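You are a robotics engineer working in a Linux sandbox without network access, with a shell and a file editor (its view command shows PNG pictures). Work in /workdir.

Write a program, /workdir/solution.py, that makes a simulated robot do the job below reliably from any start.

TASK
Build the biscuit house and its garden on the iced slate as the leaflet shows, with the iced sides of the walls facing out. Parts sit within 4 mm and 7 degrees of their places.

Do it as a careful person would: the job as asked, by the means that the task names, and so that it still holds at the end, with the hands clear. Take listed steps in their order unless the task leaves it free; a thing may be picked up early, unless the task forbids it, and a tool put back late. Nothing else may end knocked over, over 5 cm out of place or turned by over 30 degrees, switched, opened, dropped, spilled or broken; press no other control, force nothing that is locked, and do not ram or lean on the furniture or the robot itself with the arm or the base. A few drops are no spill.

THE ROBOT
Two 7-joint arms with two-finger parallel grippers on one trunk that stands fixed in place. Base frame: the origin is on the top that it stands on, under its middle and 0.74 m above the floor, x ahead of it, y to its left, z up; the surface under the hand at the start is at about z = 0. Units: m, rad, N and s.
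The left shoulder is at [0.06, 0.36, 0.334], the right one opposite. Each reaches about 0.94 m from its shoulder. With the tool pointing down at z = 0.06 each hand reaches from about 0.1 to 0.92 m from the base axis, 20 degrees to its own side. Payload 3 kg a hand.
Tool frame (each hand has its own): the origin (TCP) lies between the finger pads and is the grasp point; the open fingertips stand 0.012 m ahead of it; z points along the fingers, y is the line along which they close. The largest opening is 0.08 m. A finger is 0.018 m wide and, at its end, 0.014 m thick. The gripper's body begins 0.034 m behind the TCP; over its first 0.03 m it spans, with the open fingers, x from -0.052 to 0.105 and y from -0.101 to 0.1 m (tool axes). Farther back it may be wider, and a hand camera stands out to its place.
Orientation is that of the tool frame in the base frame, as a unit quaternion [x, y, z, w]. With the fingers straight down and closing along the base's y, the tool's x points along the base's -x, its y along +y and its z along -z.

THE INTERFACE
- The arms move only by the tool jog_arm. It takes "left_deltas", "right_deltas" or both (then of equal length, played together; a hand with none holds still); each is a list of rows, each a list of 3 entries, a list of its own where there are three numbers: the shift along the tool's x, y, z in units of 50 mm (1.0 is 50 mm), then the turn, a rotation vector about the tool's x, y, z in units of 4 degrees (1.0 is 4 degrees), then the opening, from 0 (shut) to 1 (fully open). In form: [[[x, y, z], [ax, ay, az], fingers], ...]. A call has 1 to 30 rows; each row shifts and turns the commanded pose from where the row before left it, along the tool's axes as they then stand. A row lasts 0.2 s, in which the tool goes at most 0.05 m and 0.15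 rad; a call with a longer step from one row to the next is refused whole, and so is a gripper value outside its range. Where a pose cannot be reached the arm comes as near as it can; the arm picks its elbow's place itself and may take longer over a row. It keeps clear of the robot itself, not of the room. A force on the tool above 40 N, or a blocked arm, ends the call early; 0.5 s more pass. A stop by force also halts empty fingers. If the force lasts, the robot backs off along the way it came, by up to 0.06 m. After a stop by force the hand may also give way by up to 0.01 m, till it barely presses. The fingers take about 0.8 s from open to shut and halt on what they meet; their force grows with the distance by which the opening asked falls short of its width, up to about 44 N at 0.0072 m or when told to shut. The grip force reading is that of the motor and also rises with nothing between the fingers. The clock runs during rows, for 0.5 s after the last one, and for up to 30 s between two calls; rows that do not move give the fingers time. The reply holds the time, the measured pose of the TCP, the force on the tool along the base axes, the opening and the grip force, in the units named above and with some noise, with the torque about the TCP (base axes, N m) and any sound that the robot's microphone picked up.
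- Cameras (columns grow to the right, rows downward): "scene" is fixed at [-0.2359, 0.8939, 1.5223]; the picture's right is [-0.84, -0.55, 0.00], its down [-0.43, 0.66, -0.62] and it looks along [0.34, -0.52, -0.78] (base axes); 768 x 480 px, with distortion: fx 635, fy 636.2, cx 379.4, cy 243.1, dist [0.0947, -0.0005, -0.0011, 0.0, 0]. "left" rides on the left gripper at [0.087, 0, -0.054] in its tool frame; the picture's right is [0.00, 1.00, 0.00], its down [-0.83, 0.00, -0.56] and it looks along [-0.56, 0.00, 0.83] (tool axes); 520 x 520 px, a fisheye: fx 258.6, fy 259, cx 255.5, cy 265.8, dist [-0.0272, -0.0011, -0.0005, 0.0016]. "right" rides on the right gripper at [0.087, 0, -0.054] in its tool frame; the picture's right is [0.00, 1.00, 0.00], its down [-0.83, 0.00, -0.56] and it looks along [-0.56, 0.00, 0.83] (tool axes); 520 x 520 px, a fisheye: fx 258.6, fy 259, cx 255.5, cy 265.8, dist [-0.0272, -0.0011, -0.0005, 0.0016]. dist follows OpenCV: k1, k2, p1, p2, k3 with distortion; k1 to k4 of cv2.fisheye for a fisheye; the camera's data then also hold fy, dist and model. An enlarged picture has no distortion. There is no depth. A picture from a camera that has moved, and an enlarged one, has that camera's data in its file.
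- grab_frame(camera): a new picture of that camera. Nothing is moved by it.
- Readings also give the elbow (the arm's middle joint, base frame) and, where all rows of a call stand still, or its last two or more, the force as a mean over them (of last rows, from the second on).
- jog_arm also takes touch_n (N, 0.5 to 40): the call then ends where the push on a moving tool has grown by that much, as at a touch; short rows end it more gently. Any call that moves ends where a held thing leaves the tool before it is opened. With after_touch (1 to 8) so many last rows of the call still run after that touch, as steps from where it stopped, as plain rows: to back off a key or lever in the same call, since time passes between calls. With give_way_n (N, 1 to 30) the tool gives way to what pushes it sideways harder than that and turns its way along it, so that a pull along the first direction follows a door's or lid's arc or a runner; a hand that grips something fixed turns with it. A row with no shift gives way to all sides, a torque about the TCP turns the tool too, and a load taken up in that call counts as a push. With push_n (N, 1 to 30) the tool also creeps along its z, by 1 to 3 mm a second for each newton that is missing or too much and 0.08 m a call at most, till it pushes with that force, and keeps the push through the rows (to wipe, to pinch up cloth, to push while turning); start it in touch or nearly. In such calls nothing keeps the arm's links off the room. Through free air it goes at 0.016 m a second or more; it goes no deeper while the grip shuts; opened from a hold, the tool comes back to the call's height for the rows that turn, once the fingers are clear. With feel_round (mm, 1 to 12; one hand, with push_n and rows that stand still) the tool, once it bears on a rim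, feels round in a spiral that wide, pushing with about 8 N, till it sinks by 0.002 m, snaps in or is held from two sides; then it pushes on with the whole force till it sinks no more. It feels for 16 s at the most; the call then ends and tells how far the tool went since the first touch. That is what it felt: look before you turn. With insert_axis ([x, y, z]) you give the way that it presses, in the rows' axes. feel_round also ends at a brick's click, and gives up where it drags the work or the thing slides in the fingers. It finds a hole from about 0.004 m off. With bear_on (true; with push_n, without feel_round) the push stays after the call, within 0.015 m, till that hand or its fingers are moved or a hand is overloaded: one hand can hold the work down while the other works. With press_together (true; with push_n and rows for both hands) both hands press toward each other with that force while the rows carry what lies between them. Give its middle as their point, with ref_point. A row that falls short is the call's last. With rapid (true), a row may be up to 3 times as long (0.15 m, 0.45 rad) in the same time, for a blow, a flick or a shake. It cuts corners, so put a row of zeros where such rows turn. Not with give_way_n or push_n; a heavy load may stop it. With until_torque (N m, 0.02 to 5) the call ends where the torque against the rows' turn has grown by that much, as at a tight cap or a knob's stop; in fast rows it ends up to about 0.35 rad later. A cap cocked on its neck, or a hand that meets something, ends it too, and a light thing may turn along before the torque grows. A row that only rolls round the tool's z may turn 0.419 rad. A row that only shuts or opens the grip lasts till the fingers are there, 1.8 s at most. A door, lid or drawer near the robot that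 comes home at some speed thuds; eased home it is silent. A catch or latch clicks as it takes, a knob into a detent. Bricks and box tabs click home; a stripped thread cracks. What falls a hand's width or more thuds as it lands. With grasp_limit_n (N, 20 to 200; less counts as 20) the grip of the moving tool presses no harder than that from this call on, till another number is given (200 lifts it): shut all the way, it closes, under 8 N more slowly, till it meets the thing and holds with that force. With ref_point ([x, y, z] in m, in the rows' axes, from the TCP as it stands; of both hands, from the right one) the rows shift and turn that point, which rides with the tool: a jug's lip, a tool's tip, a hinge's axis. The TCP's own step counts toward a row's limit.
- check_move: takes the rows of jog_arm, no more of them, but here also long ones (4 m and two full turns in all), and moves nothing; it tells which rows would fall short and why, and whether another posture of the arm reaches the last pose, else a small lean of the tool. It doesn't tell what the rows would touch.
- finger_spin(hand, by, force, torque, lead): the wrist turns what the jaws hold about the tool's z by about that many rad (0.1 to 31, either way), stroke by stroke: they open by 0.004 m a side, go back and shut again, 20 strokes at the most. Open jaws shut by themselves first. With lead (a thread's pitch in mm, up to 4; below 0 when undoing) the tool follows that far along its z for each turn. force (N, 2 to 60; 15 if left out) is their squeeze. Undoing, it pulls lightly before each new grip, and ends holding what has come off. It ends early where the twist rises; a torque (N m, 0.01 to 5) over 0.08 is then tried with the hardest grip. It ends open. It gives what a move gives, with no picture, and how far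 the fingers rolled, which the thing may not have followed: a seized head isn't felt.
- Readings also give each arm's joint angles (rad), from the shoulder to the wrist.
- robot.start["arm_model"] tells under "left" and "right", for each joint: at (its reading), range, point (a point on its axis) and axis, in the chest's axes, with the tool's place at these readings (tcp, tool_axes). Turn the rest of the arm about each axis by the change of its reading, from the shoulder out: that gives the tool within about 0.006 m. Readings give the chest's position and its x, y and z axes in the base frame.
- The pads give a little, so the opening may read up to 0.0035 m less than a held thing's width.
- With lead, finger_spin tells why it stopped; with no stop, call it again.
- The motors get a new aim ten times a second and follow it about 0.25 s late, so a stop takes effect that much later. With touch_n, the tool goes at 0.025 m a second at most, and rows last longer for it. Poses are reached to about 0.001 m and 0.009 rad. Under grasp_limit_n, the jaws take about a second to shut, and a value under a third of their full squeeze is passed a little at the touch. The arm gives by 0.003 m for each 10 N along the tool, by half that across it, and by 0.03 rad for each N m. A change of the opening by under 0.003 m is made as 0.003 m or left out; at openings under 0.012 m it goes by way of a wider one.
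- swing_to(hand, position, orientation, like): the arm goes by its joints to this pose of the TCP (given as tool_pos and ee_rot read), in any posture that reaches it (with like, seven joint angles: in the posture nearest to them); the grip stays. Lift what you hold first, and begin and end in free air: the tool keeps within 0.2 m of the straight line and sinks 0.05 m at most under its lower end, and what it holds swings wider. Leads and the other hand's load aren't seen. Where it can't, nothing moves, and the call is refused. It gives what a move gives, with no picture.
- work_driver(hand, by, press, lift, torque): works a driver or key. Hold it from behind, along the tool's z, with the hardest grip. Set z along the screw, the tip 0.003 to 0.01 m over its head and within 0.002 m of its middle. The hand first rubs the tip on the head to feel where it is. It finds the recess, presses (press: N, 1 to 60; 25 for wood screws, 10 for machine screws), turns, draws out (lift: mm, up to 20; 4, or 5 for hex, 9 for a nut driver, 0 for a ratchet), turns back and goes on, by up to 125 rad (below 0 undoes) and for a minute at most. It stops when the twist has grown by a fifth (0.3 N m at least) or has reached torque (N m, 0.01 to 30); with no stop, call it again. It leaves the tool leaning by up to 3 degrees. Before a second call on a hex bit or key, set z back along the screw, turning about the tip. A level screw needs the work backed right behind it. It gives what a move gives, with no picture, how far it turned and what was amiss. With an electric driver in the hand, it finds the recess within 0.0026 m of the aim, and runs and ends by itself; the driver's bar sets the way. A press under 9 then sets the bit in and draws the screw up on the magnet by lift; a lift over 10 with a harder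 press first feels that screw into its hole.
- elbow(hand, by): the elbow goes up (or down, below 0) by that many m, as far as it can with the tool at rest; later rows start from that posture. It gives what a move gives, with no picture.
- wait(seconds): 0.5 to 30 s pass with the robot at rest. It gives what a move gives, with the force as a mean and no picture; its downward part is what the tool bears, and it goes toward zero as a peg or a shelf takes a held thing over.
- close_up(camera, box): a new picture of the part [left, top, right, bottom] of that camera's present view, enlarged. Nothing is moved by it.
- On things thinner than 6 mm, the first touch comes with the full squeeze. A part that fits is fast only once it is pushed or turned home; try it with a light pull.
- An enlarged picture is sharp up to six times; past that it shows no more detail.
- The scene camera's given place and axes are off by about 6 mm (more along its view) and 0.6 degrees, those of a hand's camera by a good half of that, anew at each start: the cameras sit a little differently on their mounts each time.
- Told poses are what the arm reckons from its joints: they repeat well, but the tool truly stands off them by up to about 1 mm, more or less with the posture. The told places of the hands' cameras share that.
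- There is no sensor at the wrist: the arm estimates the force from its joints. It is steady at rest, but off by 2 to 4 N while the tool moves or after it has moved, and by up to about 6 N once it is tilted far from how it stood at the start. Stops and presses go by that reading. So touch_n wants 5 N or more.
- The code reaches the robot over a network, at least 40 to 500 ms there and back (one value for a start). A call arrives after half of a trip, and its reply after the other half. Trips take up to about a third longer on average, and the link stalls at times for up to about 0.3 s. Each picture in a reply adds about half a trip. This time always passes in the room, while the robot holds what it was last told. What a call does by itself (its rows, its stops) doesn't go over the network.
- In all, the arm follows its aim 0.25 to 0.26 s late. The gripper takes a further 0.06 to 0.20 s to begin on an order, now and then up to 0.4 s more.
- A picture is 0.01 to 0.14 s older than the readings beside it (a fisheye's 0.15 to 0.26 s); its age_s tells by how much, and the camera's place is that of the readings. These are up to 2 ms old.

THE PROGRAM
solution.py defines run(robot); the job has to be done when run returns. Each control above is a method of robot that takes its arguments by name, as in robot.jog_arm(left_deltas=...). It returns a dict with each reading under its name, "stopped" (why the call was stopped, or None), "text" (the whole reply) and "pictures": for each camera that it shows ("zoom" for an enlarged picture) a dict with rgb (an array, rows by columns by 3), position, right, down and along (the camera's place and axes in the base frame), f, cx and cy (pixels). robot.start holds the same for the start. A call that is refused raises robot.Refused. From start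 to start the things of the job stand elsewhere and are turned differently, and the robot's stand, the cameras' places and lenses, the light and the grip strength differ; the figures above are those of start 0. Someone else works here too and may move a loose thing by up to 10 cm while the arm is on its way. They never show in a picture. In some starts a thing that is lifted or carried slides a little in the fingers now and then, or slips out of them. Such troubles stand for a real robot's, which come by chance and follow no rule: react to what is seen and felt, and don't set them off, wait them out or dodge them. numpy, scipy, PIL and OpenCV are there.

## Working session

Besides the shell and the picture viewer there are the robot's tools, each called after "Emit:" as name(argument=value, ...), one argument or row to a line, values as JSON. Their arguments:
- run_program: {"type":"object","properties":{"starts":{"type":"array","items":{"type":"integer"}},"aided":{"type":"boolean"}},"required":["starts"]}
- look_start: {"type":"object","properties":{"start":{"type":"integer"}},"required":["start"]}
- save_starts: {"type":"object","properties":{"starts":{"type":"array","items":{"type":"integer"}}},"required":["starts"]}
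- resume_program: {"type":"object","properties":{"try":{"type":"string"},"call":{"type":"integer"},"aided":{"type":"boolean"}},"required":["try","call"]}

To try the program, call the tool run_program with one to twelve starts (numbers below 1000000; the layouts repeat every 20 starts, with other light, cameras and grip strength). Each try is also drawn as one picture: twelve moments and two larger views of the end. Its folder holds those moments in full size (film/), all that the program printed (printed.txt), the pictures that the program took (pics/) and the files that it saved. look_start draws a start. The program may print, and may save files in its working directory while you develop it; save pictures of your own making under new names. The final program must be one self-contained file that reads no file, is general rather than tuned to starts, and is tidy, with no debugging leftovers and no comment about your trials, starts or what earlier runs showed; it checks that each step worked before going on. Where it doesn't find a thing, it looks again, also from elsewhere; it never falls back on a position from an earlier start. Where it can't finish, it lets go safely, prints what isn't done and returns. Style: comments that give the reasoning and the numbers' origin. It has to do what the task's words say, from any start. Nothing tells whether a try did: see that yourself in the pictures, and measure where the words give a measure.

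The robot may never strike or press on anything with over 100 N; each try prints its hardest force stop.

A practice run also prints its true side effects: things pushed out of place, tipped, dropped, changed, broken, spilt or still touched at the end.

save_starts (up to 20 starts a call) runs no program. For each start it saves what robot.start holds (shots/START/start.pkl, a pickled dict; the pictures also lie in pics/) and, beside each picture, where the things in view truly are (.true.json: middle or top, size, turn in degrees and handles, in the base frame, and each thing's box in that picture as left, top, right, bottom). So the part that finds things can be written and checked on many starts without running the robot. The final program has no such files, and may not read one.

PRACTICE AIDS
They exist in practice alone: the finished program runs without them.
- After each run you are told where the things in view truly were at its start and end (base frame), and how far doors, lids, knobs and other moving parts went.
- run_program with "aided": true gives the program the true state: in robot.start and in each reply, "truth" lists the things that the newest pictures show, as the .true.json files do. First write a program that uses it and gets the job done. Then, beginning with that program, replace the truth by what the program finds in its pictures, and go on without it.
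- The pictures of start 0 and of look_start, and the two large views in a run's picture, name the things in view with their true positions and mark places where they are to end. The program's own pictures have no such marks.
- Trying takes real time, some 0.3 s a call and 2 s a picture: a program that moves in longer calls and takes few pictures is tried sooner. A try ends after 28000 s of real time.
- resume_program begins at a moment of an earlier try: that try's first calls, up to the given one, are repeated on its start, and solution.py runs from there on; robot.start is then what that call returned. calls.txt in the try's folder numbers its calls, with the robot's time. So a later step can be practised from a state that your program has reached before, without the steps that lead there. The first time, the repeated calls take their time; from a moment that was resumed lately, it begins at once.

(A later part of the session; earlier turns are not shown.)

```bash
cd /workdir; wc -l src/*.py dev/hooks.py dev/dry.py dev/lib.py; cat dev/mk.sh; cat src/a_head.py src/b_shapes.py
```

```text
    98 src/a_head.py
   322 src/b_shapes.py
    99 src/c_kin.py
   142 src/d_view.py
   131 src/e_arm.py
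   208 src/f_slate.py
   344 src/g_parts.py
   183 src/h_paths.py
   102 src/i_grasps.py
   282 src/j_looking.py
   299 src/k_building.py
    64 dev/hooks.py
    64 dev/dry.py
   142 dev/lib.py
  2480 total
cd /workdir && cat src/*.py dev/hooks.py $1 > solution.py && python -c "import ast;ast.parse(open('solution.py').read())" && python -m pyflakes solution.py 2>/dev/null | grep -v redefinition | head
"""Builds the biscuit house and its garden on the iced slate, in the leaflet's order.

The hand cameras are first calibrated on the slate. Every part is then found by its colour,
measured by fitting its outline, taken with a grasp that suits both its rack and its place,
measured again in the fingers together with the slate, and lowered under a force guard.
Lengths are in m, angles in rad, poses are 4x4 matrices in the base frame.
"""
import functools
import itertools
import math
from math import pi, radians

import cv2
import numpy as np
from numpy.linalg import inv, norm
from scipy.ndimage import maximum_filter1d
from scipy.optimize import least_squares
from scipy.spatial.transform import Rotation

HANDS = ("left", "right")
OTHER = {"left": "right", "right": "left"}
X, Y, Z = np.eye(3)


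class Trouble(Exception):
    """A step did not work; the caller looks again and retries, or gives the part up."""


def note(*words):
    pass


keep = show = note


# ---------------------------------------------------------------- poses

def shift(x=0.0, y=0.0, z=0.0):
    T = np.eye(4)
    T[:3, 3] = x, y, z
    return T


def turn(rotvec):
    T = np.eye(4)
    T[:3, :3] = Rotation.from_rotvec(rotvec).as_matrix()
    return T


def planar(x, y, z, yaw=0.0):
    return shift(x, y, z) @ turn(yaw * Z)


def raised(pose, height):
    return shift(z=height) @ pose


def apply(T, points):
    return np.asarray(points, float) @ T[:3, :3].T + T[:3, 3]


def rotvec_of(T):
    return Rotation.from_matrix(T[:3, :3]).as_rotvec()


def yaw_of(T):
    return math.atan2(T[1, 0], T[0, 0])


def unit(v):
    return v / (norm(v, axis=-1, keepdims=True) + 1e-12)


def tool_down(heading, lean=0.0):
    """Fingers down, the camera looking along `heading`; a lean above 0 tips the wrist that way."""
    return turn(heading * Z) @ turn((pi + lean) * Y)


def nudge(six):
    """The pose for a shift (first three numbers) and a rotation vector (last three)."""
    return shift(*six[:3]) @ turn(six[3:])


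def blend(A, B, share):
    """The pose that lies so far on the straight way from A to B."""
    T = A @ turn(share * rotvec_of(inv(A) @ B))
    T[:3, 3] += share * (B[:3, 3] - A[:3, 3])
    return T


def apart(A, B):
    """Distance and angle between two poses."""
    return norm(A[:3, 3] - B[:3, 3]), norm(rotvec_of(inv(A) @ B))


def is_within(errors, limits):
    return all(error < limit for error, limit in zip(errors, limits))


# ---------------------------------------------------------------- solids, for clearance and sight

class Solids:
    """Boxes and upright cylinders: a pose, half sizes and a flag for round ones each."""

    def __init__(self, poses=(), halves=(), rounds=()):
        self.poses = np.reshape(poses, (-1, 4, 4))
        self.halves = np.reshape(halves, (-1, 3))
        self.rounds = np.array(rounds, bool)

    def __add__(self, other):
        return Solids(np.r_[self.poses, other.poses], np.r_[self.halves, other.halves],
                      np.r_[self.rounds, other.rounds])

    def at(self, T):
        return Solids(T @ self.poses, self.halves, self.rounds)

    def only(self, keep):
        return Solids(self.poses[keep], self.halves[keep], self.rounds[keep])

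    def near(self, point, reach):
        return self.only(self.distances(point[None])[:, 0] < reach)

    def beyond(self, point, reach):
        return self.only(self.distances(point[None])[:, 0] >= reach)

    def _local(self, points):
        return (points - self.poses[:, None, :3, 3]) @ self.poses[:, :3, :3]

    def distances(self, points):
        """Signed distance of every point (columns) from every solid (rows)."""
        local = np.abs(self._local(points))
        local[self.rounds, :, 0] = np.hypot(local[self.rounds, :, 0], local[self.rounds, :, 1])
        local[self.rounds, :, 1] = 0
        over = local - self.halves[:, None]
        x, y, z = over[..., 0], over[..., 1], over[..., 2]
        out = np.sqrt(np.maximum(x, 0) ** 2 + np.maximum(y, 0) ** 2 + np.maximum(z, 0) ** 2)
        return out + np.minimum(np.maximum(np.maximum(x, y), z), 0)

    def distance(self, points):
        flat = np.reshape(points, (-1, 3))
        return self.distances(flat).min(0, initial=1.0).reshape(np.shape(points)[:-1])

    def hide(self, eye, points, grow=0.001):
        """Which points are hidden from the eye (slab test; the last 2 mm of a ray don't count)."""
        start = self._local(eye[None])
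        step = self._local(points - 0.002 * unit(points - eye)) - start + 1e-12
        half = self.halves[:, None] + grow
        a, b = (-half - start) / step, (half - start) / step
        enter, leave = np.minimum(a, b).max(2), np.maximum(a, b).min(2)
        return ((enter < leave) & (enter < 1) & (leave > 0)).any(0)

    def skin(self, spacing):
        """Points all over the solids' faces."""
        out = []
        for T, half, is_round in zip(self.poses, self.halves, self.rounds):
            axes = [np.linspace(-1, 1, int(2 * h / spacing) + 2) for h in half]
            grid = np.stack(np.meshgrid(*axes), -1).reshape(-1, 3)
            grid = grid[np.abs(grid).max(1) > 0.999]
            if is_round:
                grid[:, :2] /= np.maximum(norm(grid[:, :2], axis=1, keepdims=True), 1)
            out.append(apply(T, grid * half))
        return np.concatenate(out)


def box(x, y, z, is_round=False):
    """A box from its ranges; a single number r stands for -r to r."""
    spans = np.array([(-s, s) if np.isscalar(s) else sorted(s) for s in (x, y, z)], float)
    return Solids([shift(*spans.mean(1))], [np.diff(spans)[:, 0] / 2], [is_round])


def post(radius, z):
    return box(radius, radius, z, True)


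def union(solids):
    return sum(solids, Solids())


# The hand in its tool frame, measured on one hand with the other's camera. It lies within the
# robot's data (body from 0.034 behind the TCP, x -0.052 to 0.105, y +-0.101).
PALM = box(0.024, 0.101, (-0.034, -0.055)) + box(0.031, 0.102, (-0.055, -0.100))
HAND_BODY = union([
    PALM,
    box((-0.053, -0.024), 0.019, (-0.042, -0.084)),                             # box on its back
    box((0.074, 0.110), 0.016, (-0.046, -0.084)),                               # camera
    box((0.030, 0.075), 0.010, (-0.066, -0.100)),                               # camera stalk
    box(0.046, 0.095, (-0.100, -0.150))])                                       # flange
PAD_MIDDLE, PAD_END = 0.0035, 0.012     # the pads run from -0.005 to 0.012 along the tool
MAX_GAP = 0.08


def fingers(gap):
    """Both fingers: a pad 16 mm thick, then a shank that slants outwards."""
    steps = [(0.009, 0.0, 0.016, (-0.005, PAD_END)), (0.010, 0.008, 0.022, (-0.014, -0.005)),
             (0.011, 0.011, 0.027, (-0.034, -0.014))]
    return union(box(x, (side * (gap / 2 + a), side * (gap / 2 + b)), z)
                 for side in (1, -1) for x, a, b, z in steps)


@functools.cache
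def finger_skin(gap, spacing=0.004):
    return fingers(gap).skin(spacing)


BODY_SKIN = HAND_BODY.skin(0.009)
COARSE_BODY_SKIN = HAND_BODY.skin(0.035)


# ---------------------------------------------------------------- the parts

class Mesh:
    """Lofts (stacks of anticlockwise rings) with points along their edges, to predict outlines."""

    def __init__(self, lofts, spacing=0.002):
        self.faces = []
        for rings in map(np.array, lofts):
            self.faces += [rings[0][::-1], rings[-1]]
            for low, high in zip(rings, rings[1:]):
                self.faces += [np.array([low[i - 1], low[i], high[i], high[i - 1]])
                               for i in range(len(low))]
        edges = {}
        for face in self.faces:
            normal = unit(np.cross(face, np.roll(face, -1, 0)).sum(0))
            for a, b in zip(face, np.roll(face, -1, 0)):
                edges.setdefault(tuple(sorted([tuple(a), tuple(b)])), []).append(normal)
        rows = []
        for (a, b), normals in edges.items():
            a, b = np.array(a), np.array(b)
            n = max(1, round(norm(b - a) / spacing))
            rows += [[a + (b - a) * (i + 0.5) / n, unit(b - a), *normals] for i in range(n)]
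        self.points, self.tangents, self.normals_a, self.normals_b = np.swapaxes(rows, 0, 1)


def lathe(profile, section=(1.0,) * 24):
    """Rings for (radius, height) pairs; `section` scales the radius round the circle."""
    angles = np.arange(len(section)) * 2 * pi / len(section)
    ring = np.c_[np.cos(angles) * section, np.sin(angles) * section, 0 * angles]
    return [r * ring + z * Z for r, z in profile]


def slab(right_half, thickness):
    """An upright biscuit from the right half of its outline (x, z)."""
    outline = list(right_half) + [(-x, z) for x, z in reversed(right_half) if x > 0]
    return [[(x, y, z) for x, z in outline] for y in (thickness / 2, -thickness / 2)]


class Kind:
    """What is known of one sort of part. Its frame has the origin under its middle and z up;
    the icing of a wall or gable is on its -y side.

    grips: (heading, point between the pads, width there, cost). turns: the angles about its z that
    leave it looking the same. leans: those of the tool, in degrees, that suit it. rack: what holds
    it on its board, so high above that as `rest` says; a part without one may lie about anywhere.
    """

    def __init__(self, name, colours, lofts, solids, grips, turns, leans, rack=None, rest=0.0):
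        self.name, self.colours, self.mesh, self.solids = name, colours, Mesh(lofts), solids
        self.grips, self.turns, self.leans = grips, turns, np.radians(leans)
        self.is_loose, self.is_round = rack is None, len(turns) > 6
        self.rack, self.rest = rack or Solids(), rest
        self.skin = solids.skin(0.012)
        self.middle = (self.mesh.points.max(0) + self.mesh.points.min(0)) / 2
        self.radius = norm(self.mesh.points - self.middle, axis=1).max()
        # It is looked for near its top, where neighbours hide least of it.
        self.slice = 0.008 if self.is_loose else 0.8 * self.mesh.points[:, 2].max()


def around(n):
    return np.arange(n) * 2 * pi / n


def grips(headings, height, width, x=0.0, cost=0.0):
    return [(h, np.array([x, 0.0, height]), width, cost + 10 * abs(x)) for h in headings]


def rails(half_length):
    return box(half_length, 0.009, (0, 0.008))


# All sizes below were read off close-ups from several sides, to about 0.3 mm.
ROOF_PITCH = radians(35)
GABLE_OUTLINE = [(0.050, 0), (0.050, 0.036), (0.065, 0.0445), (0.0695, 0.051), (0.0655, 0.0545),
                 (0.0605, 0.048), (0.003, 0.088)]
GABLE_SOLIDS = union([box(0.050, 0.003, (0, 0.055)), box(0.0695, 0.003, (0.040, 0.0545))] + [
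    box((0, side * 0.069), 0.003, (-0.030, 0)).at(shift(z=0.089) @ turn(side * ROOF_PITCH * Y))
    for side in (1, -1)])
FENCE_OUTLINE = [(0.025, 0)] + [(0.025 - 0.00625 * i, 0.032 if i % 2 else 0.027) for i in range(5)]
STAR_SECTION = (1.0, 0.925, 0.832, 0.795, 0.832, 0.925) * 6     # every 10 degrees, a point on +x
STAR_THICKNESS = 0.011
TIP_SECTION = (1.0, 0.88) * 8
ALONG_X = turn(pi / 2 * Y)
WIDE_LEANS, SMALL_LEANS = range(-30, 60, 10), range(-30, 40, 10)


def gable(name):
    return Kind(name, "biscuit", [slab(GABLE_OUTLINE, 0.006)], GABLE_SOLIDS,
                grips(around(2), 0.078, 0.006), [0.0], SMALL_LEANS, rails(0.03))


def star(name, radius):
    # It is best taken across two valleys, where flat pads centre it; else it may turn in the grip.
    askew = [a for i, a in enumerate(around(24)) if i % 4]
    return Kind(name, "green", [lathe([(radius, 0), (radius, STAR_THICKNESS)], STAR_SECTION)],
                post(0.92 * radius, (0, STAR_THICKNESS)),
                grips(around(6), 0.0105, 1.73 * radius) + grips(askew, 0.0105, 1.97 * radius, cost=2.0),
                around(6), WIDE_LEANS)


DOOR_GABLE, WINDOW_GABLE = gable("door gable"), gable("round window gable")
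WALL = Kind("wall", "biscuit", [slab([(0.046, 0), (0.046, 0.052)], 0.006)], box(0.046, 0.003, (0, 0.052)),
            [g for x in (0, -0.015, 0.015) for g in grips(around(2), 0.046, 0.006, x)], [0.0], SMALL_LEANS,
            rails(0.03))
ROOF = Kind("roof", "chocolate",
            [[[(0.035, -0.065, z), (0.035, 0.065, z), (-0.035, 0.065, z), (-0.035, -0.065, z)]
              for z in (0, 0.006)]],
            box(0.035, 0.065, (0, 0.006)) + post(0.009, (0.006, 0.026)),
            grips(around(8), 0.017, 0.018), around(2), (-30, -15, 0, 15, 30),
            box(0.035, 0.065, (-0.008, 0)), rest=0.008)
# Points and tangents of the four scalloped lines of icing on a roof, which show better than its edges.
ROOF_PIPING = np.swapaxes([[(side * (x + 0.004 * math.sin(a % pi)), 0.02 * a / pi, 0.0065),
                            unit(np.array([side * 0.004 * math.cos(a % pi), 0.02 / pi, 0]))]
                           for side in (1, -1) for x in (0.016, 0.028) for a in np.arange(-23.5, 24) * pi / 8], 0, 1)
ROLL = Kind("wafer roll", "wafer",
            [[apply(shift(z=0.007) @ ALONG_X, r) for r in lathe([(0.007, -0.06), (0.007, 0.06)])]],
            post(0.007, (-0.06, 0.06)).at(shift(z=0.007) @ ALONG_X),
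            [g for x in (0, -0.022, 0.022, -0.055, 0.055) for g in grips(around(2), 0.012, 0.014, x)],
            around(2), WIDE_LEANS,
            union(box(0.004, 0.013, (-0.007, 0.005)).at(shift(x)) for x in (-0.04, 0.04)), rest=0.007)
STICK = Kind("chocolate stick", "chocolate", [lathe([(0.004, 0), (0.004, 0.071), (0.003, 0.072)])],
             post(0.004, (0, 0.072)), grips(around(12), 0.058, 0.008), around(12), SMALL_LEANS,
             post(0.011, (0, 0.015)))
STARS = [star("large star", 0.0285), star("medium star", 0.0235), star("small star", 0.0185),
         star("tiny star", 0.0135)]
TIP = Kind("meringue tip", "meringue",
           [lathe([(0.0103, 0), (0.0103, 0.016)], TIP_SECTION), lathe([(0.0095, 0.0161), (0.001, 0.033)])],
           post(0.010, (0, 0.020)) + post(0.006, (0.020, 0.033)),
           grips(around(16), 0.0105, 0.020), around(16), WIDE_LEANS)
SNOWMAN = Kind("snowman", "sugar red chocolate",
               [lathe([(0.0135, 0), (0.0135, 0.018), (0.011, 0.023), (0.010, 0.026), (0.010, 0.0365),
                       (0.0078, 0.040), (0.007, 0.0401), (0.006, 0.048)])],
               post(0.0135, (0, 0.024)) + post(0.010, (0.024, 0.040)) + post(0.007, (0.040, 0.048)),
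               grips(around(12), 0.035, 0.020), around(12), WIDE_LEANS)
# A fence is taken by its ends, askew where room is short: across its faces the palm would meet the roof.
FENCE = Kind("fence", "wafer", [slab(FENCE_OUTLINE, 0.006)], box(0.025, 0.003, (0, 0.032)),
             [g for a in np.radians([0, -10, 10, -20, 20]) for height in (0.0235, 0.028)
              for g in grips(around(2) + pi / 2 + a, height, 0.050, cost=5 * abs(a) + 100 * (height - 0.0235))],
             around(2), range(-30, 35, 5), rails(0.018))

# The slate's frame: origin under its middle, x along its long side, the fences on its -y side.
SLATE_HALF, SLATE_TOP = (0.130, 0.100), 0.012
ICING_HALF, ICING_TOP = (0.125, 0.095), 0.015
SEAT = 0.016        # the floor of the grooves and sockets
HOUSE, FLOOR_HALF, RAIL_TOP = (-0.042, 0.026), (0.0428, 0.0463), 0.025
SOCKET, SOCKET_TOP, SOCKET_BORE = (0.090, 0.030), 0.028, 0.00435
RING, RING_TOP = (0.085, -0.062), 0.021
FENCE_SLOTS, FENCE_SLOT_HALF, FENCE_RAIL_TOP = [(-0.088, -0.080), (0.004, -0.080)], (0.0253, 0.0032), 0.023
SLATE_SOLIDS = union([box(*SLATE_HALF, (0, ICING_TOP)),
                      box(0.056, 0.059, (ICING_TOP, RAIL_TOP)).at(shift(*HOUSE)),
                      post(0.011, (ICING_TOP, SOCKET_TOP)).at(shift(*SOCKET)),
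                      post(0.019, (ICING_TOP, RING_TOP)).at(shift(*RING))]
                     + [box(0.031, 0.009, (ICING_TOP, FENCE_RAIL_TOP)).at(shift(*s)) for s in FENCE_SLOTS])
BOARD_HALF, BOARD_TOP = (0.140, 0.130), 0.010


HOVER = 0.012       # a held part is measured so far above the mouth of its place
STICK_TOP = SEAT + 0.072


class Place:
    """Where a part belongs on the slate, and its way there: it is measured at the first pose,
    lined up 3 mm over the mouth, which lies `depth` above its seat, and let go `drop` above that."""

    def __init__(self, kind, pose, depth, drop=0.0):
        self.kind, self.pose, self.part = kind, pose, None
        self.way = [raised(pose, height) for height in (depth + HOVER, depth + 0.003, drop)]
        self.is_slot = abs(pose[2, 3] - SEAT) < 1e-6
        self.is_in_tree = math.dist(pose[:2, 3], SOCKET) < 1e-6
        self.failures = []      # the arms and grasps with which it could not be filled
        self.mendings = 0


def wall_place(house, side):
    # A wall has only 0.5 mm of play between the gables, whose edges are 60 mm high there. So it
    # goes down between them askew, which leaves 3 mm, and is straightened over its groove.
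    place = Place(WALL, house @ planar(side * 0.0466, 0, 0, side * pi / 2), RAIL_TOP - SEAT)
    askew = house @ planar(side * 0.028, 0, 0, side * pi / 2 + radians(23))
    place.way[:1] = [raised(askew, 0.095), raised(askew, 0.020)]
    return place


def roof_place(house, side):
    # A roof's lower edge rests in the corner of the gables' hooks, which are 8 mm high. It comes
    # down 3 mm uphill of them, and is let go 1 mm from them and 1 mm above the gables.
    slope = house @ shift(side * 0.0605, 0, 0.048) @ turn(side * ROOF_PITCH * Y)
    place = Place(ROOF, slope @ shift(-side * 0.035), 0)
    place.way = [place.pose @ shift(-side * uphill, 0, above)
                 for uphill, above in ((0.003, 0.018), (0.003, 0.004), (0.001, 0.001))]
    return place


def tree_place(kind, level):
    # The palm, 48 mm above a held star's underside, must stay 4 mm over the stick's top:
    # the lowest stars slide down the rest by themselves.
    seat = SOCKET_TOP + level * STAR_THICKNESS
    return Place(kind, shift(*SOCKET, seat), STICK_TOP - seat, max(0.0007, STICK_TOP - 0.044 - seat))


def leaflet():
    """The places in the order of the leaflet's steps 2 to 10 (step 1 is the slate itself)."""
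    house, groove = shift(*HOUSE, SEAT), RAIL_TOP - SEAT
    return [[Place(WINDOW_GABLE, house @ planar(0, 0.0501, 0, pi), groove),
             Place(DOOR_GABLE, house @ planar(0, -0.0501, 0), groove)],
            [wall_place(house, side) for side in (1, -1)],
            [roof_place(house, side) for side in (1, -1)],
            # The roll lies in the notch between the roofs; the fingertips must stay above them.
            [Place(ROLL, house @ planar(0, 0, 0.0888, pi / 2), 0.005, 0.0025)],
            [Place(STICK, shift(*SOCKET, SEAT), SOCKET_TOP - SEAT)],
            *([tree_place(kind, level)] for level, kind in enumerate(STARS + [TIP])),
            [Place(FENCE, shift(*slot, SEAT), FENCE_RAIL_TOP - SEAT) for slot in FENCE_SLOTS]
            + [Place(SNOWMAN, shift(*RING, SEAT), RING_TOP - SEAT)]]
```

```bash
cd /workdir; cat src/c_kin.py src/e_arm.py
```

```text
# ---------------------------------------------------------------- the arms' kinematics

# Link vectors with all joints at zero, from robot.start["arm_model"]; the left arm counts its
# joints 1, 3, 5 and 7 the other way round.
UPPER_ARM, FOREARM, WRIST = np.array([[0.0825, 0, 0.316], [-0.0825, 0, 0.384], [-0.088, 0, 0.207]])
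SENSE = {"left": np.array([-1, 1, -1, 1, -1, 1, -1.0]), "right": np.ones(7)}
# Spheres round the links: (frame, x, y, z, radius). Frames: 0 base, 1 shoulder, 2 upper arm,
# 3 elbow, 4 forearm (from the wrist), 5 wrist.
LINK_SPHERES = np.array([
    (0, 0, 0, -0.28, 0.085), (0, -0.07, 0, -0.28, 0.08), (0, 0, 0, -0.18, 0.065), (0, 0, 0, -0.09, 0.072),
    (1, 0, 0.07, 0, 0.06), (1, 0, -0.07, 0, 0.06),
    (2, 0, 0, 0.09, 0.07), (2, 0, 0, 0.17, 0.063), (2, 0.02, 0, 0.25, 0.065),
    (3, 0, 0.055, 0, 0.058), (3, 0, -0.055, 0, 0.058),
    (4, 0, 0, -0.29, 0.062), (4, 0, 0, -0.21, 0.062), (4, 0, 0.035, -0.11, 0.06), (4, 0, -0.035, -0.11, 0.06),
    (4, 0, 0.07, 0, 0.055), (4, 0, -0.07, 0, 0.055),
    (5, 0, 0, 0, 0.056), (5, -0.088, 0, -0.02, 0.052), (5, -0.088, 0, 0.05, 0.048)])
RADII = LINK_SPHERES[:, 4]
TRUNK_LINKS, FOREARM_LINKS, WRIST_LINKS, MOVING_LINKS = slice(0, 9), slice(11, 13), slice(15, 20), slice(4, 20)
# The robot's camera mast between the arms, from pictures: its foot, a plate, its pole and its head.
MAST = union([post(0.05, (0, 0.09)), box((-0.105, 0.07), 0.024, (0.088, 0.104)), post(0.03, (0, 0.9)),
              box(0.12, 0.12, (0.82, 1.1))])


def spin(axis, angles):
    return Rotation.from_rotvec(np.reshape(angles, (-1, 1)) * axis).as_matrix()


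class Kinematics:
    def __init__(self, hand, start):
        model = start["arm_model"][hand]
        self.sense = SENSE[hand]
        self.low, self.high = np.transpose(model["range"])
        self.shoulder = np.add(model["point"][0], start["chest position"])

    def forward(self, joints):
        """Tool poses and the centres of the link spheres, for one posture in each row."""
        q = (np.atleast_2d(joints) * self.sense).T
        R1 = spin(Z, q[0])
        R3 = R1 @ spin(Y, q[1]) @ spin(Z, q[2])
        R4 = R3 @ spin(Y, q[3])
        R5 = R4 @ spin(Z, q[4])
        R6 = R5 @ spin(Y, q[5])
        elbow = self.shoulder + R3 @ UPPER_ARM
        wrist = elbow + R4 @ FOREARM
        tools = np.tile(np.eye(4), (len(R1), 1, 1))
        tools[:, :3, :3], tools[:, :3, 3] = R6 @ spin(Z, q[6]), wrist + R6 @ WRIST
        frames = [(spin(Z, 0 * q[0]), self.shoulder), (R1, self.shoulder), (R3, self.shoulder),
                  (R3, elbow), (R5, wrist), (R6, wrist)]
        spheres = [frames[int(s[0])][0] @ s[1:4] + frames[int(s[0])][1] for s in LINK_SPHERES]
        return tools, np.stack(spheres, 1)

    def postures(self, T, steps=140):
        """All postures that reach T. With joint 7 sampled, the other six follow in closed form:
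        the wrist's distance gives joint 4, its direction in the hand 5 and 6, the rest 1 to 3."""
        q7 = np.linspace(self.low[6], self.high[6], steps) * self.sense[6]
        R6 = T[:3, :3] @ spin(Z, -q7)
        wrist = T[:3, 3] - R6 @ WRIST - self.shoulder
        cosine = ((wrist ** 2).sum(1) - UPPER_ARM @ UPPER_ARM - FOREARM @ FOREARM) \
            / (2 * norm(UPPER_ARM) * norm(FOREARM))
        q4 = np.arccos(np.clip(cosine, -1, 1)) + math.atan2(UPPER_ARM[0], UPPER_ARM[2]) \
            - math.atan2(FOREARM[0], FOREARM[2])
        in_forearm = -(UPPER_ARM @ spin(Y, q4) + FOREARM)
        in_hand = -np.einsum("ni,nij->nj", wrist, R6)
        sine = -in_hand[:, 1] / in_forearm[:, 0]
        solvable = (np.abs(cosine) < 1) & (np.abs(sine) < 1)
        first = np.arcsin(np.clip(sine, -1, 1))
        found = []
        for q5 in (first, np.copysign(pi, first) - first):
            q6 = np.arctan2(in_forearm[:, 0] * np.cos(q5), in_forearm[:, 2]) \
                - np.arctan2(in_hand[:, 0], in_hand[:, 2])
            q6 = (q6 + pi / 2) % (2 * pi) - pi / 2
            R3 = R6 @ spin(Y, -q6) @ spin(Z, -q5) @ spin(Y, -q4)
            for s in (1, -1):
                found.append(np.stack([np.arctan2(s * R3[:, 1, 2], s * R3[:, 0, 2]),
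                                       s * np.arccos(np.clip(R3[:, 2, 2], -1, 1)),
                                       np.arctan2(s * R3[:, 2, 1], -s * R3[:, 2, 0]),
                                       q4, q5, q6, q7], 1)[solvable])
        found = np.concatenate(found) * self.sense
        return found[self.slack(found) > 0]

    def slack(self, joints):
        """How far each posture is from the nearest joint stop."""
        return np.minimum(joints - self.low, self.high - joints).min(-1)

    def self_clearance(self, tools, spheres):
        """How far hand and wrist stay from the same arm's column, upper arm and forearm."""
        skin = COARSE_BODY_SKIN @ np.swapaxes(tools[:, :3, :3], 1, 2) + tools[:, None, :3, 3]
        return np.min([gap_between(skin, 0.0, spheres[:, TRUNK_LINKS], RADII[TRUNK_LINKS]),
                       gap_between(skin, 0.0, spheres[:, FOREARM_LINKS], RADII[FOREARM_LINKS]),
                       gap_between(spheres[:, WRIST_LINKS], RADII[WRIST_LINKS, None],
                                   spheres[:, TRUNK_LINKS], RADII[TRUNK_LINKS])], 0)


def gap_between(a, radii_a, b, radii_b):
    """The least gap between two sets of spheres, for each posture."""
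    square = (a ** 2).sum(-1)[..., None] + (b ** 2).sum(-1)[..., None, :] - 2 * a @ np.swapaxes(b, -1, -2)
    return (np.sqrt(np.maximum(square, 0)) - radii_a - radii_b).min((-1, -2))


# ---------------------------------------------------------------- the robot's controls

ROW_SHIFT, ROW_TURN = 0.05, radians(4)      # the units of jog_arm's rows
FAST, SLOW, CREEP = 0.03, 0.004, 0.001      # m per row of 0.2 s
GUARD = 7.0         # N; the force reading wanders by up to 4 N while the arm moves
GRIP_FORCE = 20     # N; the gentlest grip there is, as everything here is food


class Arm:
    """One arm's state and its moves. Moves are made relative to the measured pose, which takes
    out the offset of about 1 mm between the commanded pose and the reached one."""

    def __init__(self, hand, robot, arms):
        self.hand, self.robot, self.arms = hand, robot, arms
        self.kinematics = Kinematics(hand, robot.start)
        self.side = np.sign(self.kinematics.shoulder[1])
        self.read(robot.start)
        self.eye = Eye(robot.start["pictures"][hand], self.pose)
        self.opening = min(self.gap, MAX_GAP)
        self.load = None        # the part in the fingers
        self.grasp = None       # the tool's pose in that part's frame
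        self.held_gap = None    # what the fingers read when they took it

    @property
    def other(self):
        return self.arms[OTHER[self.hand]]

    def read(self, reply):
        if self.hand + "_tool_pos" in reply:
            self.pose = shift(*reply[self.hand + "_tool_pos"])
            self.pose[:3, :3] = Rotation.from_quat(reply[self.hand + "_ee_rot"]).as_matrix()
            self.joints = np.array(reply[self.hand + "_joint angles"], float)
            self.gap = float(reply[self.hand + "_finger_gap"])

    def call(self, control, **arguments):
        reply = getattr(self.robot, control)(**arguments)
        for arm in self.arms.values():
            arm.read(reply)
        for arm in self.arms.values():
            # Fingers that have closed further than a turned star would let them have lost their part.
            if arm.load and arm.gap < 0.5 * arm.held_gap:
                arm.load = None
                raise Trouble("it slipped out of the fingers")
        return reply

    def bodies(self, joints=None):
        """Hand and links as solids; a link's sphere becomes a cube a little smaller than it."""
        tools, spheres = self.kinematics.forward(self.joints if joints is None else joints)
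        links = Solids([shift(*c) for c in spheres[0]], np.outer(0.9 * RADII, np.ones(3)), 0 * RADII)
        return (HAND_BODY + fingers(self.gap)).at(tools[0]) + links

    def rows(self, poses, pace):
        """Rows along straight pieces through these poses; a turn counts with a lever of 0.1 m."""
        rows, last = [], self.pose
        for start, end in zip([self.pose] + poses, poses):
            length, angle = apart(start, end)
            count = math.ceil(max(length / pace, angle / min(10 * pace, 0.14), 1e-6))
            for i in range(1, count + 1):
                pose = blend(start, end, i / count)
                step, last = inv(last) @ pose, pose
                rows.append([(step[:3, 3] / ROW_SHIFT).tolist(), (rotvec_of(step) / ROW_TURN).tolist(),
                             self.opening / MAX_GAP])
        return rows

    def move(self, *poses, pace=FAST, guard=None):
        """Goes through the poses; tells whether it got to the last one without being stopped."""
        rows = self.rows(list(poses), pace)
        options = {"touch_n": guard} if guard else {}
        for first in range(0, len(rows), 30):
            reply = self.call("jog_arm", **{self.hand + "_deltas": rows[first:first + 30]}, **options)
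            if reply["stopped"]:
                note("stopped", self.hand, reply["stopped"], np.round(self.pose[:3, 3] - poses[-1][:3, 3], 4))
                return False
        length, angle = apart(self.pose, poses[-1])
        return length < 0.006 and angle < radians(3)

    def settle(self, pose, within=0.0004):
        """Removes what is left of the error. The joints stick and slip by about 0.3 mm, so a whole
        correction would overshoot."""
        for _ in range(3):
            if is_within(apart(self.pose, pose), (within, radians(0.35))):
                break
            self.move(blend(self.pose, pose, 0.7), pace=SLOW)

    def feel_in(self):
        """Presses a jammed part down in a spiral of 2 mm, until it finds its slot and is home."""
        still = [[0, 0, 0], [0, 0, 0], self.opening / MAX_GAP]
        reply = self.call("jog_arm", **{self.hand + "_deltas": [still] * 2}, push_n=6, feel_round=2,
                          insert_axis=(-self.pose[2, :3]).tolist())
        note("  felt", reply["text"].splitlines()[-2:])

    def swing(self, joints):
        """Goes to a posture by the joints; gives False if the robot finds no way there."""
        pose, before = self.kinematics.forward(joints)[0][0], self.joints
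        try:
            reply = self.call("swing_to", hand=self.hand, position=pose[:3, 3].tolist(), like=joints.tolist(),
                              orientation=Rotation.from_matrix(pose[:3, :3]).as_quat().tolist())
        except self.robot.Refused as refusal:
            note("refused", refusal, self.hand, self.joints, joints, self.other.joints)
            return False
        if reply["stopped"]:
            back = np.clip(before - self.joints, -0.08, 0.08)
            self.move(self.kinematics.forward(self.joints + back)[0][0])
            raise Trouble("the %s arm was stopped on its way" % self.hand)
        return True

    def rest(self):
        """After a swing the arm still creeps by up to 1 mm for half a second."""
        self.call("wait", seconds=0.5)

    def set_fingers(self, opening):
        self.opening = float(np.clip(opening, 0, MAX_GAP))
        still = [[0, 0, 0], [0, 0, 0], self.opening / MAX_GAP]
        self.call("jog_arm", **{self.hand + "_deltas": [still] * 4}, grasp_limit_n=GRIP_FORCE)

    def open_wide(self):
        """Takes the fingers out of the middle of the camera's picture."""
        if self.opening < MAX_GAP:
            self.set_fingers(MAX_GAP)

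    def snap(self, points=None):
        """A picture, enlarged to these points unless they fill most of the fisheye anyway."""
        box = None if points is None else self.eye.box_round(points, self.pose)
        if box is None or box[2] - box[0] > 360:
            picture = self.call("grab_frame", camera=self.hand)["pictures"][self.hand]
        else:
            picture = self.call("close_up", camera=self.hand, box=box)["pictures"]["zoom"]
        own_hand = (PALM + fingers(self.gap)).at(self.pose)
        return View(picture, self.eye, own_hand + self.bodies().beyond(self.pose[:3, 3], 0.25) + MAST
                    + self.other.bodies())
```

```bash
cd /workdir; cat src/h_paths.py src/i_grasps.py
```

```text
# ---------------------------------------------------------------- ways through the room

TRAVEL_HEIGHT = 0.24    # the finished house is 0.12 high, and a gable hangs 0.08 under the TCP
OPTICAL_AXIS = radians(56)      # below the horizon, with the fingers straight down
# Postures of either arm that hold its hand about 0.43 high, ever farther out at its side of the bench.
PARKING = np.array([(-0.5, -0.8, 0, 2.6, 0, 1.3, 0), (-1.1, -0.3, 0, 2.1, 0, 1.3, 0), (-1.7, 0.2, 0, 1.5, 0, 1.4, 0)])
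ARM_ROOM = 0.03         # between the two arms; the robot itself stops them at about 0.015


def viewpoint(arm, target, heading, pitch, distance):
    """The tool's pose that shows the target from this direction, leaning as little as it can."""
    lean = np.clip(0.0, pitch - OPTICAL_AXIS - radians(22), pitch - OPTICAL_AXIS + radians(8))
    T = tool_down(heading, lean)
    sight = np.r_[math.cos(pitch) * np.array([math.cos(heading), math.sin(heading)]), -math.sin(pitch)]
    T[:3, 3] = target - distance * sight - T[:3, :3] @ arm.eye.mount[:3, 3]
    return T


def at_travel_height(pose):
    return raised(pose, max(0.0, TRAVEL_HEIGHT - pose[2, 3]))


def shortfall(value, wanted):
    """0 where the value is as wanted, rising to 1 where it is nil."""
    return np.clip(1 - value / wanted, 0, None) ** 2


def posture_chain(arm, poses, solids, other):
    """The best postures for straight moves through these poses, as (cost, postures), or None.
    `other` are the other arm's bodies.

    During such moves the arm keeps near its present posture, so the first one decides them all.
    """
    kinematics, chain = arm.kinematics, []
    for pose in poses:
        options = kinematics.postures(pose)
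        if not len(options):
            return None
        chain.append(options[((chain[-1][:, None] - options) ** 2).sum(2).argmin(1)] if chain else options)
    chain = np.stack(chain, 1)
    chain = chain[(kinematics.slack(chain).min(1) > 0.07)
                  & (np.abs(np.diff(chain, axis=1)).max((1, 2), initial=0) < 1.1)][::2]
    if not len(chain):
        return None
    flat = chain.reshape(-1, 7)
    tools, spheres = kinematics.forward(flat)
    own = kinematics.self_clearance(tools, spheres) - 0.03      # the robot itself stops at about 0.025
    links = (solids.distance(spheres[:, MOVING_LINKS]) - RADII[MOVING_LINKS]).min(1) - 0.01
    room = clearance(arm, flat, other.near(poses[-1][:3, 3], 0.45), with_load=False) - ARM_ROOM
    cost = (flat ** 2 @ [0.04, 0, 0.12, 0, 0.15, 0, 0] + shortfall(kinematics.slack(flat), 0.35)
            + 2 * shortfall(np.array([own, links, room]), 0.04).sum(0))
    cost[(own < 0) | (links < 0) | (room < 0)] = np.inf
    cost = cost.reshape(chain.shape[:2]).max(1) + 0.02 * norm(chain[:, 0] - arm.joints, axis=1)
    return (cost.min(), chain[cost.argmin()]) if np.isfinite(cost.min()) else None


def clearance(arm, joints, solids, with_load=True):
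    """How far hand, load and links stay from the solids, for each posture."""
    tools, spheres = arm.kinematics.forward(joints)
    skin = np.r_[COARSE_BODY_SKIN, finger_skin(round(arm.gap, 2), 0.05)]
    if arm.load and with_load:
        skin = np.r_[skin, apply(inv(arm.grasp), arm.load.kind.skin[::3])]
    points = skin @ np.swapaxes(tools[:, :3, :3], 1, 2) + tools[:, None, :3, 3]
    return np.minimum(solids.distance(points).min(1),
                      (solids.distance(spheres[:, MOVING_LINKS]) - RADII[MOVING_LINKS]).min(1))


def route(arm, goal, solids):
    """Postures that lead to the goal on straight lines between the joint angles, or None.
    Random trees grow from both ends, mostly by way of the folded arm, until they meet; then the way
    is shortened. The hand stays low and keeps pointing down: high over its shoulder, the robot
    would choose quite another posture than the one asked for."""
    kinematics, chance, ends = arm.kinematics, np.random.default_rng(0), np.array([arm.joints, goal])

    def margins(line):
        tools, spheres = kinematics.forward(line)
        return np.c_[clearance(arm, line, solids), kinematics.self_clearance(tools, spheres),
                     tools[:, 2, 3], -tools[:, 2, 3], -tools[:, 2, 2]]

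    least = np.minimum([0.03, 0.03, TRAVEL_HEIGHT - 0.05, -0.56, 0.5],
                       margins(ends).min(0) - [0.004, 0.004, 0.05, 0.03, 0.3])

    def advance(a, b):
        """The farthest that the arm gets from a towards b, less a margin where it is blocked."""
        line = np.linspace(a, b, int(norm(b - a) / 0.1) + 3)
        blocked = (margins(line) < least).any(1)
        return line[max(0, blocked.argmax() - 2)] if blocked.any() else b

    def grow(tree, aim):
        branch = min(tree, key=lambda way: norm(way[-1] - aim))
        tree.append(branch + [advance(branch[-1], aim)])
        return tree[-1]

    trees = [[arm.joints]], [[goal]]
    for i in range(200):
        aim = ends[0] + chance.uniform(size=7) * (ends[1] - ends[0])
        aim[1:6] += chance.uniform() * (PARKING[0] - aim)[1:6]
        aim += min(0.2 + i / 100, 0.8) * chance.normal(size=7) * [1, 0.5, 0.7, 0.5, 0.5, 0.5, 1]
        first = grow(trees[i % 2], np.clip(aim, kinematics.low + 0.2, kinematics.high - 0.2)) if i else trees[0][0]
        second = grow(trees[1 - i % 2], first[-1])
        if second[-1] is first[-1]:
            way, short = (first + second[-2::-1])[::(-1) ** i], []
            while len(way) > 1:
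                way = way[next((k for k in range(len(way) - 1, 1, -1) if advance(way[0], way[k]) is way[k]), 1):]
                short.append(way[0])
            return short
    return None


def is_direct(arm, start, end):
    """Whether swing_to has no reason to leave this line in joint space: the tool must keep within
    0.2 m of the straight way and sink less than 0.05 m."""
    path = arm.kinematics.forward(np.linspace(start, end, 11))[0][:, :3, 3]
    bow = norm(path - np.linspace(path[0], path[-1], 11), axis=1).max()
    return bow < 0.12 and path[:, 2].min() > min(path[0, 2], path[-1, 2]) - 0.03


def swing_along(arm, end, retries=2):
    """Follows a line in joint space, in halves where it is not direct or the robot refuses it.
    Gives up where the arm lands in another posture, from which the line may not be free."""
    start = arm.joints
    if is_direct(arm, start, end):
        if arm.swing(end):
            return np.abs(arm.joints - end).max() < 0.25
        retries -= 1
    return retries >= 0 and swing_along(arm, (start + end) / 2, retries) and swing_along(arm, end, retries)


class Pilot:
    """Brings the arms from one place to another, clear of the scene and of each other."""

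    def __init__(self, scene):
        self.scene = scene

    def go(self, arm, goal):
        self.rise(arm)
        other = arm.other.bodies()
        for _ in range(3 if clearance(arm, goal, other)[0] > 0.7 * ARM_ROOM else 0):
            before, postures = arm.joints, route(arm, goal, self.scene.solids() + MAST + other)
            if postures and all(swing_along(arm, end) for end in postures):
                return True
            if np.allclose(arm.joints, before, atol=0.02):
                break
        note("no route", arm.hand)
        return False

    def rise(self, arm):
        if arm.pose[2, 3] < TRAVEL_HEIGHT - 0.04:
            arm.move(at_travel_height(arm.pose))

    def make_room(self, arm, postures, wanted):
        """Parks the other arm as far out as it takes to leave this much room round these postures."""
        other = arm.other
        rooms = [clearance(arm, postures, other.bodies(q)).min(initial=wanted) for q in [other.joints, *PARKING]]
        for room, parking in sorted(zip(rooms[1:], PARKING), key=lambda option: -option[0]):
            if room < rooms[0] + 0.005 or self.go(other, parking):
                return

    def visit(self, arm, postures):
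        """Goes to the first posture, with room made for all of them. Where the way there is blocked,
        more room is made, and at last the arm starts anew from its own side."""
        self.rise(arm)
        self.make_room(arm, np.r_[postures, np.linspace(arm.joints, postures[0], 8)[2:]], 0.07)
        if self.go(arm, postures[0]):
            return True
        self.go(arm, PARKING[0])
        self.make_room(arm, np.r_[postures, np.linspace(arm.joints, postures[0], 8)[2:]], 0.15)
        return self.go(arm, postures[0])

    def go_to_one_of(self, arm, choices, keep_clear=None):
        """Goes to the best of these (cost, pose) pairs. The other arm makes room, unless the
        room that it needs is given."""
        solids, options = self.scene.solids() + MAST, []
        for cost, pose in sorted(choices, key=lambda choice: choice[0]):
            if len(options) > 1 and options[0][0] < cost + 0.1:
                break
            other = keep_clear or arm.other.bodies(PARKING[-1])
            chain = posture_chain(arm, [pose], solids, other)
            if chain and clearance(arm, chain[1], solids + other)[0] > 0.04:
                options = sorted(options + [(cost + chain[0], chain[1])], key=lambda option: option[0])
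        return any(self.go(arm, postures[0]) if keep_clear else self.visit(arm, postures)
                   for _, postures in options[:4])

# ---------------------------------------------------------------- choosing a grasp

APPROACH = 0.06         # the hand looks at a part from so far above its grasp
FINGER_ROOM = 0.005     # between an open pad and the part, on the way to it
RELEASE_ROOM = 0.004    # the same, after letting go


def backed_off(tool, distance):
    """The tool lifted as steeply as it can be without moving along the line on which it closes."""
    return shift(*distance * unit(Z - tool[2, 1] * tool[:3, 1])) @ tool


def fingertip_depth(tool):
    """How far the lowest corner of a fingertip lies under the middle of the pads."""
    return -(PAD_END - PAD_MIDDLE) * tool[2, 2] + 0.009 * abs(tool[2, 0])


def grasps(part):
    """The tool's poses in the part's frame, each with the width there and a cost for its slant."""
    kind, lies = part.kind, part.pose[2, 2] < 0.7
    floor = apply(part.pose, kind.mesh.points)[:, 2].min()
    for heading, point, width, cost in kind.grips:
        for lean in np.radians(np.arange(-110, 120, 10)) if lies else kind.leans:
            pads = shift(*point) @ tool_down(heading, lean)
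            if not lies:    # a slanting fingertip reaches lower by its corner, so the grasp moves up
                pads = raised(pads, fingertip_depth(pads) - (PAD_END - PAD_MIDDLE))
            pads = part.pose @ pads
            if pads[2, 2] < -0.5 and abs(pads[2, 1]) < 0.3:
                pads = backed_off(pads, max(0, floor + 0.002 - pads[2, 3] + fingertip_depth(pads)))
                yield (inv(part.pose) @ pads @ shift(z=-PAD_MIDDLE), width,
                       cost + 1.5 * lean ** 2 + 1.5 * pads[2, 0] ** 2 * lies + 8 * pads[2, 1] ** 2)


def crowding(tools, gap, solids, own=Solids()):
    """What it costs to have the hand at these poses among the solids; infinite if it would touch.
    `own` is the part that lies between the fingers."""
    solids, cost = solids.near(tools[-1][:3, 3], 0.22), 0.0
    for skin, things, least, wanted in ((finger_skin(round(gap, 3)), solids, 0.001, 0.005),
                                        (BODY_SKIN, solids + own, 0.003, 0.015)):
        gaps = np.min([things.distances(apply(tool, skin)).min(1) for tool in tools], 0) - least
        if gaps.min() < 0:
            return np.inf
        cost += shortfall(gaps, wanted).sum()
    return cost


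def column(arm, tools, solids):
    """The cost and the postures for going down through these poses from above. On the other arm's
    side of the bench it costs more, since that arm has to make way."""
    across = max(0.0, -arm.side * tools[-1][1, 3] - 0.1)
    for extra, height in enumerate((TRAVEL_HEIGHT, 0.16)):
        top = raised(tools[0], max(0.03, height - tools[0][2, 3]))
        chain = posture_chain(arm, [top] + tools, solids, arm.other.bodies(PARKING[-1]))
        if chain:
            return chain[0] + 0.5 * extra + across, chain[1]
    return np.inf, None


class Plan:
    """Which arm takes a part how, and its postures, from the top down, at both ends of the move."""

    def __init__(self, cost, arm=None, grasp=None, width=None, taking=None, putting=None):
        self.cost, self.arm, self.grasp, self.width = cost, arm, grasp, width
        self.taking, self.putting = taking, putting


def plan_move(scene, arms, part, way, failures=()):
    """The best plan to take the part and bring it along this way (in the base frame), or None.
    For a part that is in a hand already, only the putting down is planned. An arm's grasp that
    has failed before is chosen less readily."""
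    solids, known = scene.solids(without=part) + scene.columns, {}
    fixed = scene.solids() + MAST
    holders = [arm for arm in arms if arm.load is part]

    def once(function, *arguments, key):
        """Turning a round part at its place leads to the same poses again and again."""
        key = function, key[0], (key[1].round(4) + 0).tobytes()
        if key not in known:
            known[key] = function(*arguments)
        return known[key]

    options = []
    for grasp, width, cost in [(arm.grasp, arm.gap, 0.0) for arm in holders] or grasps(part):
        taking = [backed_off(part.pose @ grasp, distance) for distance in (APPROACH, 0.025, 0)]
        cost += 0 if holders else crowding(taking[1:], width + 2 * FINGER_ROOM, solids, part.solids)
        for spin in [turn(angle * Z) for angle in part.kind.turns] if np.isfinite(cost) else []:
            putting = [pose @ spin @ grasp for pose in way]
            total = cost + once(crowding, [backed_off(putting[-1], 0.025)] + putting[1:], width + 2 * RELEASE_ROOM,
                                solids, key=(None, putting[-1]))
            options.append((total, grasp, width, taking[::2], [putting[0], putting[-1]]))
    best = Plan(np.inf)
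    for basic, grasp, width, taking, putting in sorted(options, key=lambda option: option[0]):
        for arm in holders or arms:
            cost = basic + sum(a is arm and is_within(apart(g, grasp), (0.006, radians(15))) for a, g in failures)
            if cost + 0.2 < best.cost:      # two postures hardly ever cost less than 0.2
                first = (0.0, None) if holders else once(column, arm, taking, fixed, key=(arm, taking[-1]))
                if cost + first[0] < best.cost:
                    second = once(column, arm, putting, fixed, key=(arm, putting[-1]))
                    if cost + first[0] + second[0] < best.cost:
                        best = Plan(cost + first[0] + second[0], arm, grasp, width, first[1], second[1])
    return best if best.arm else None
```

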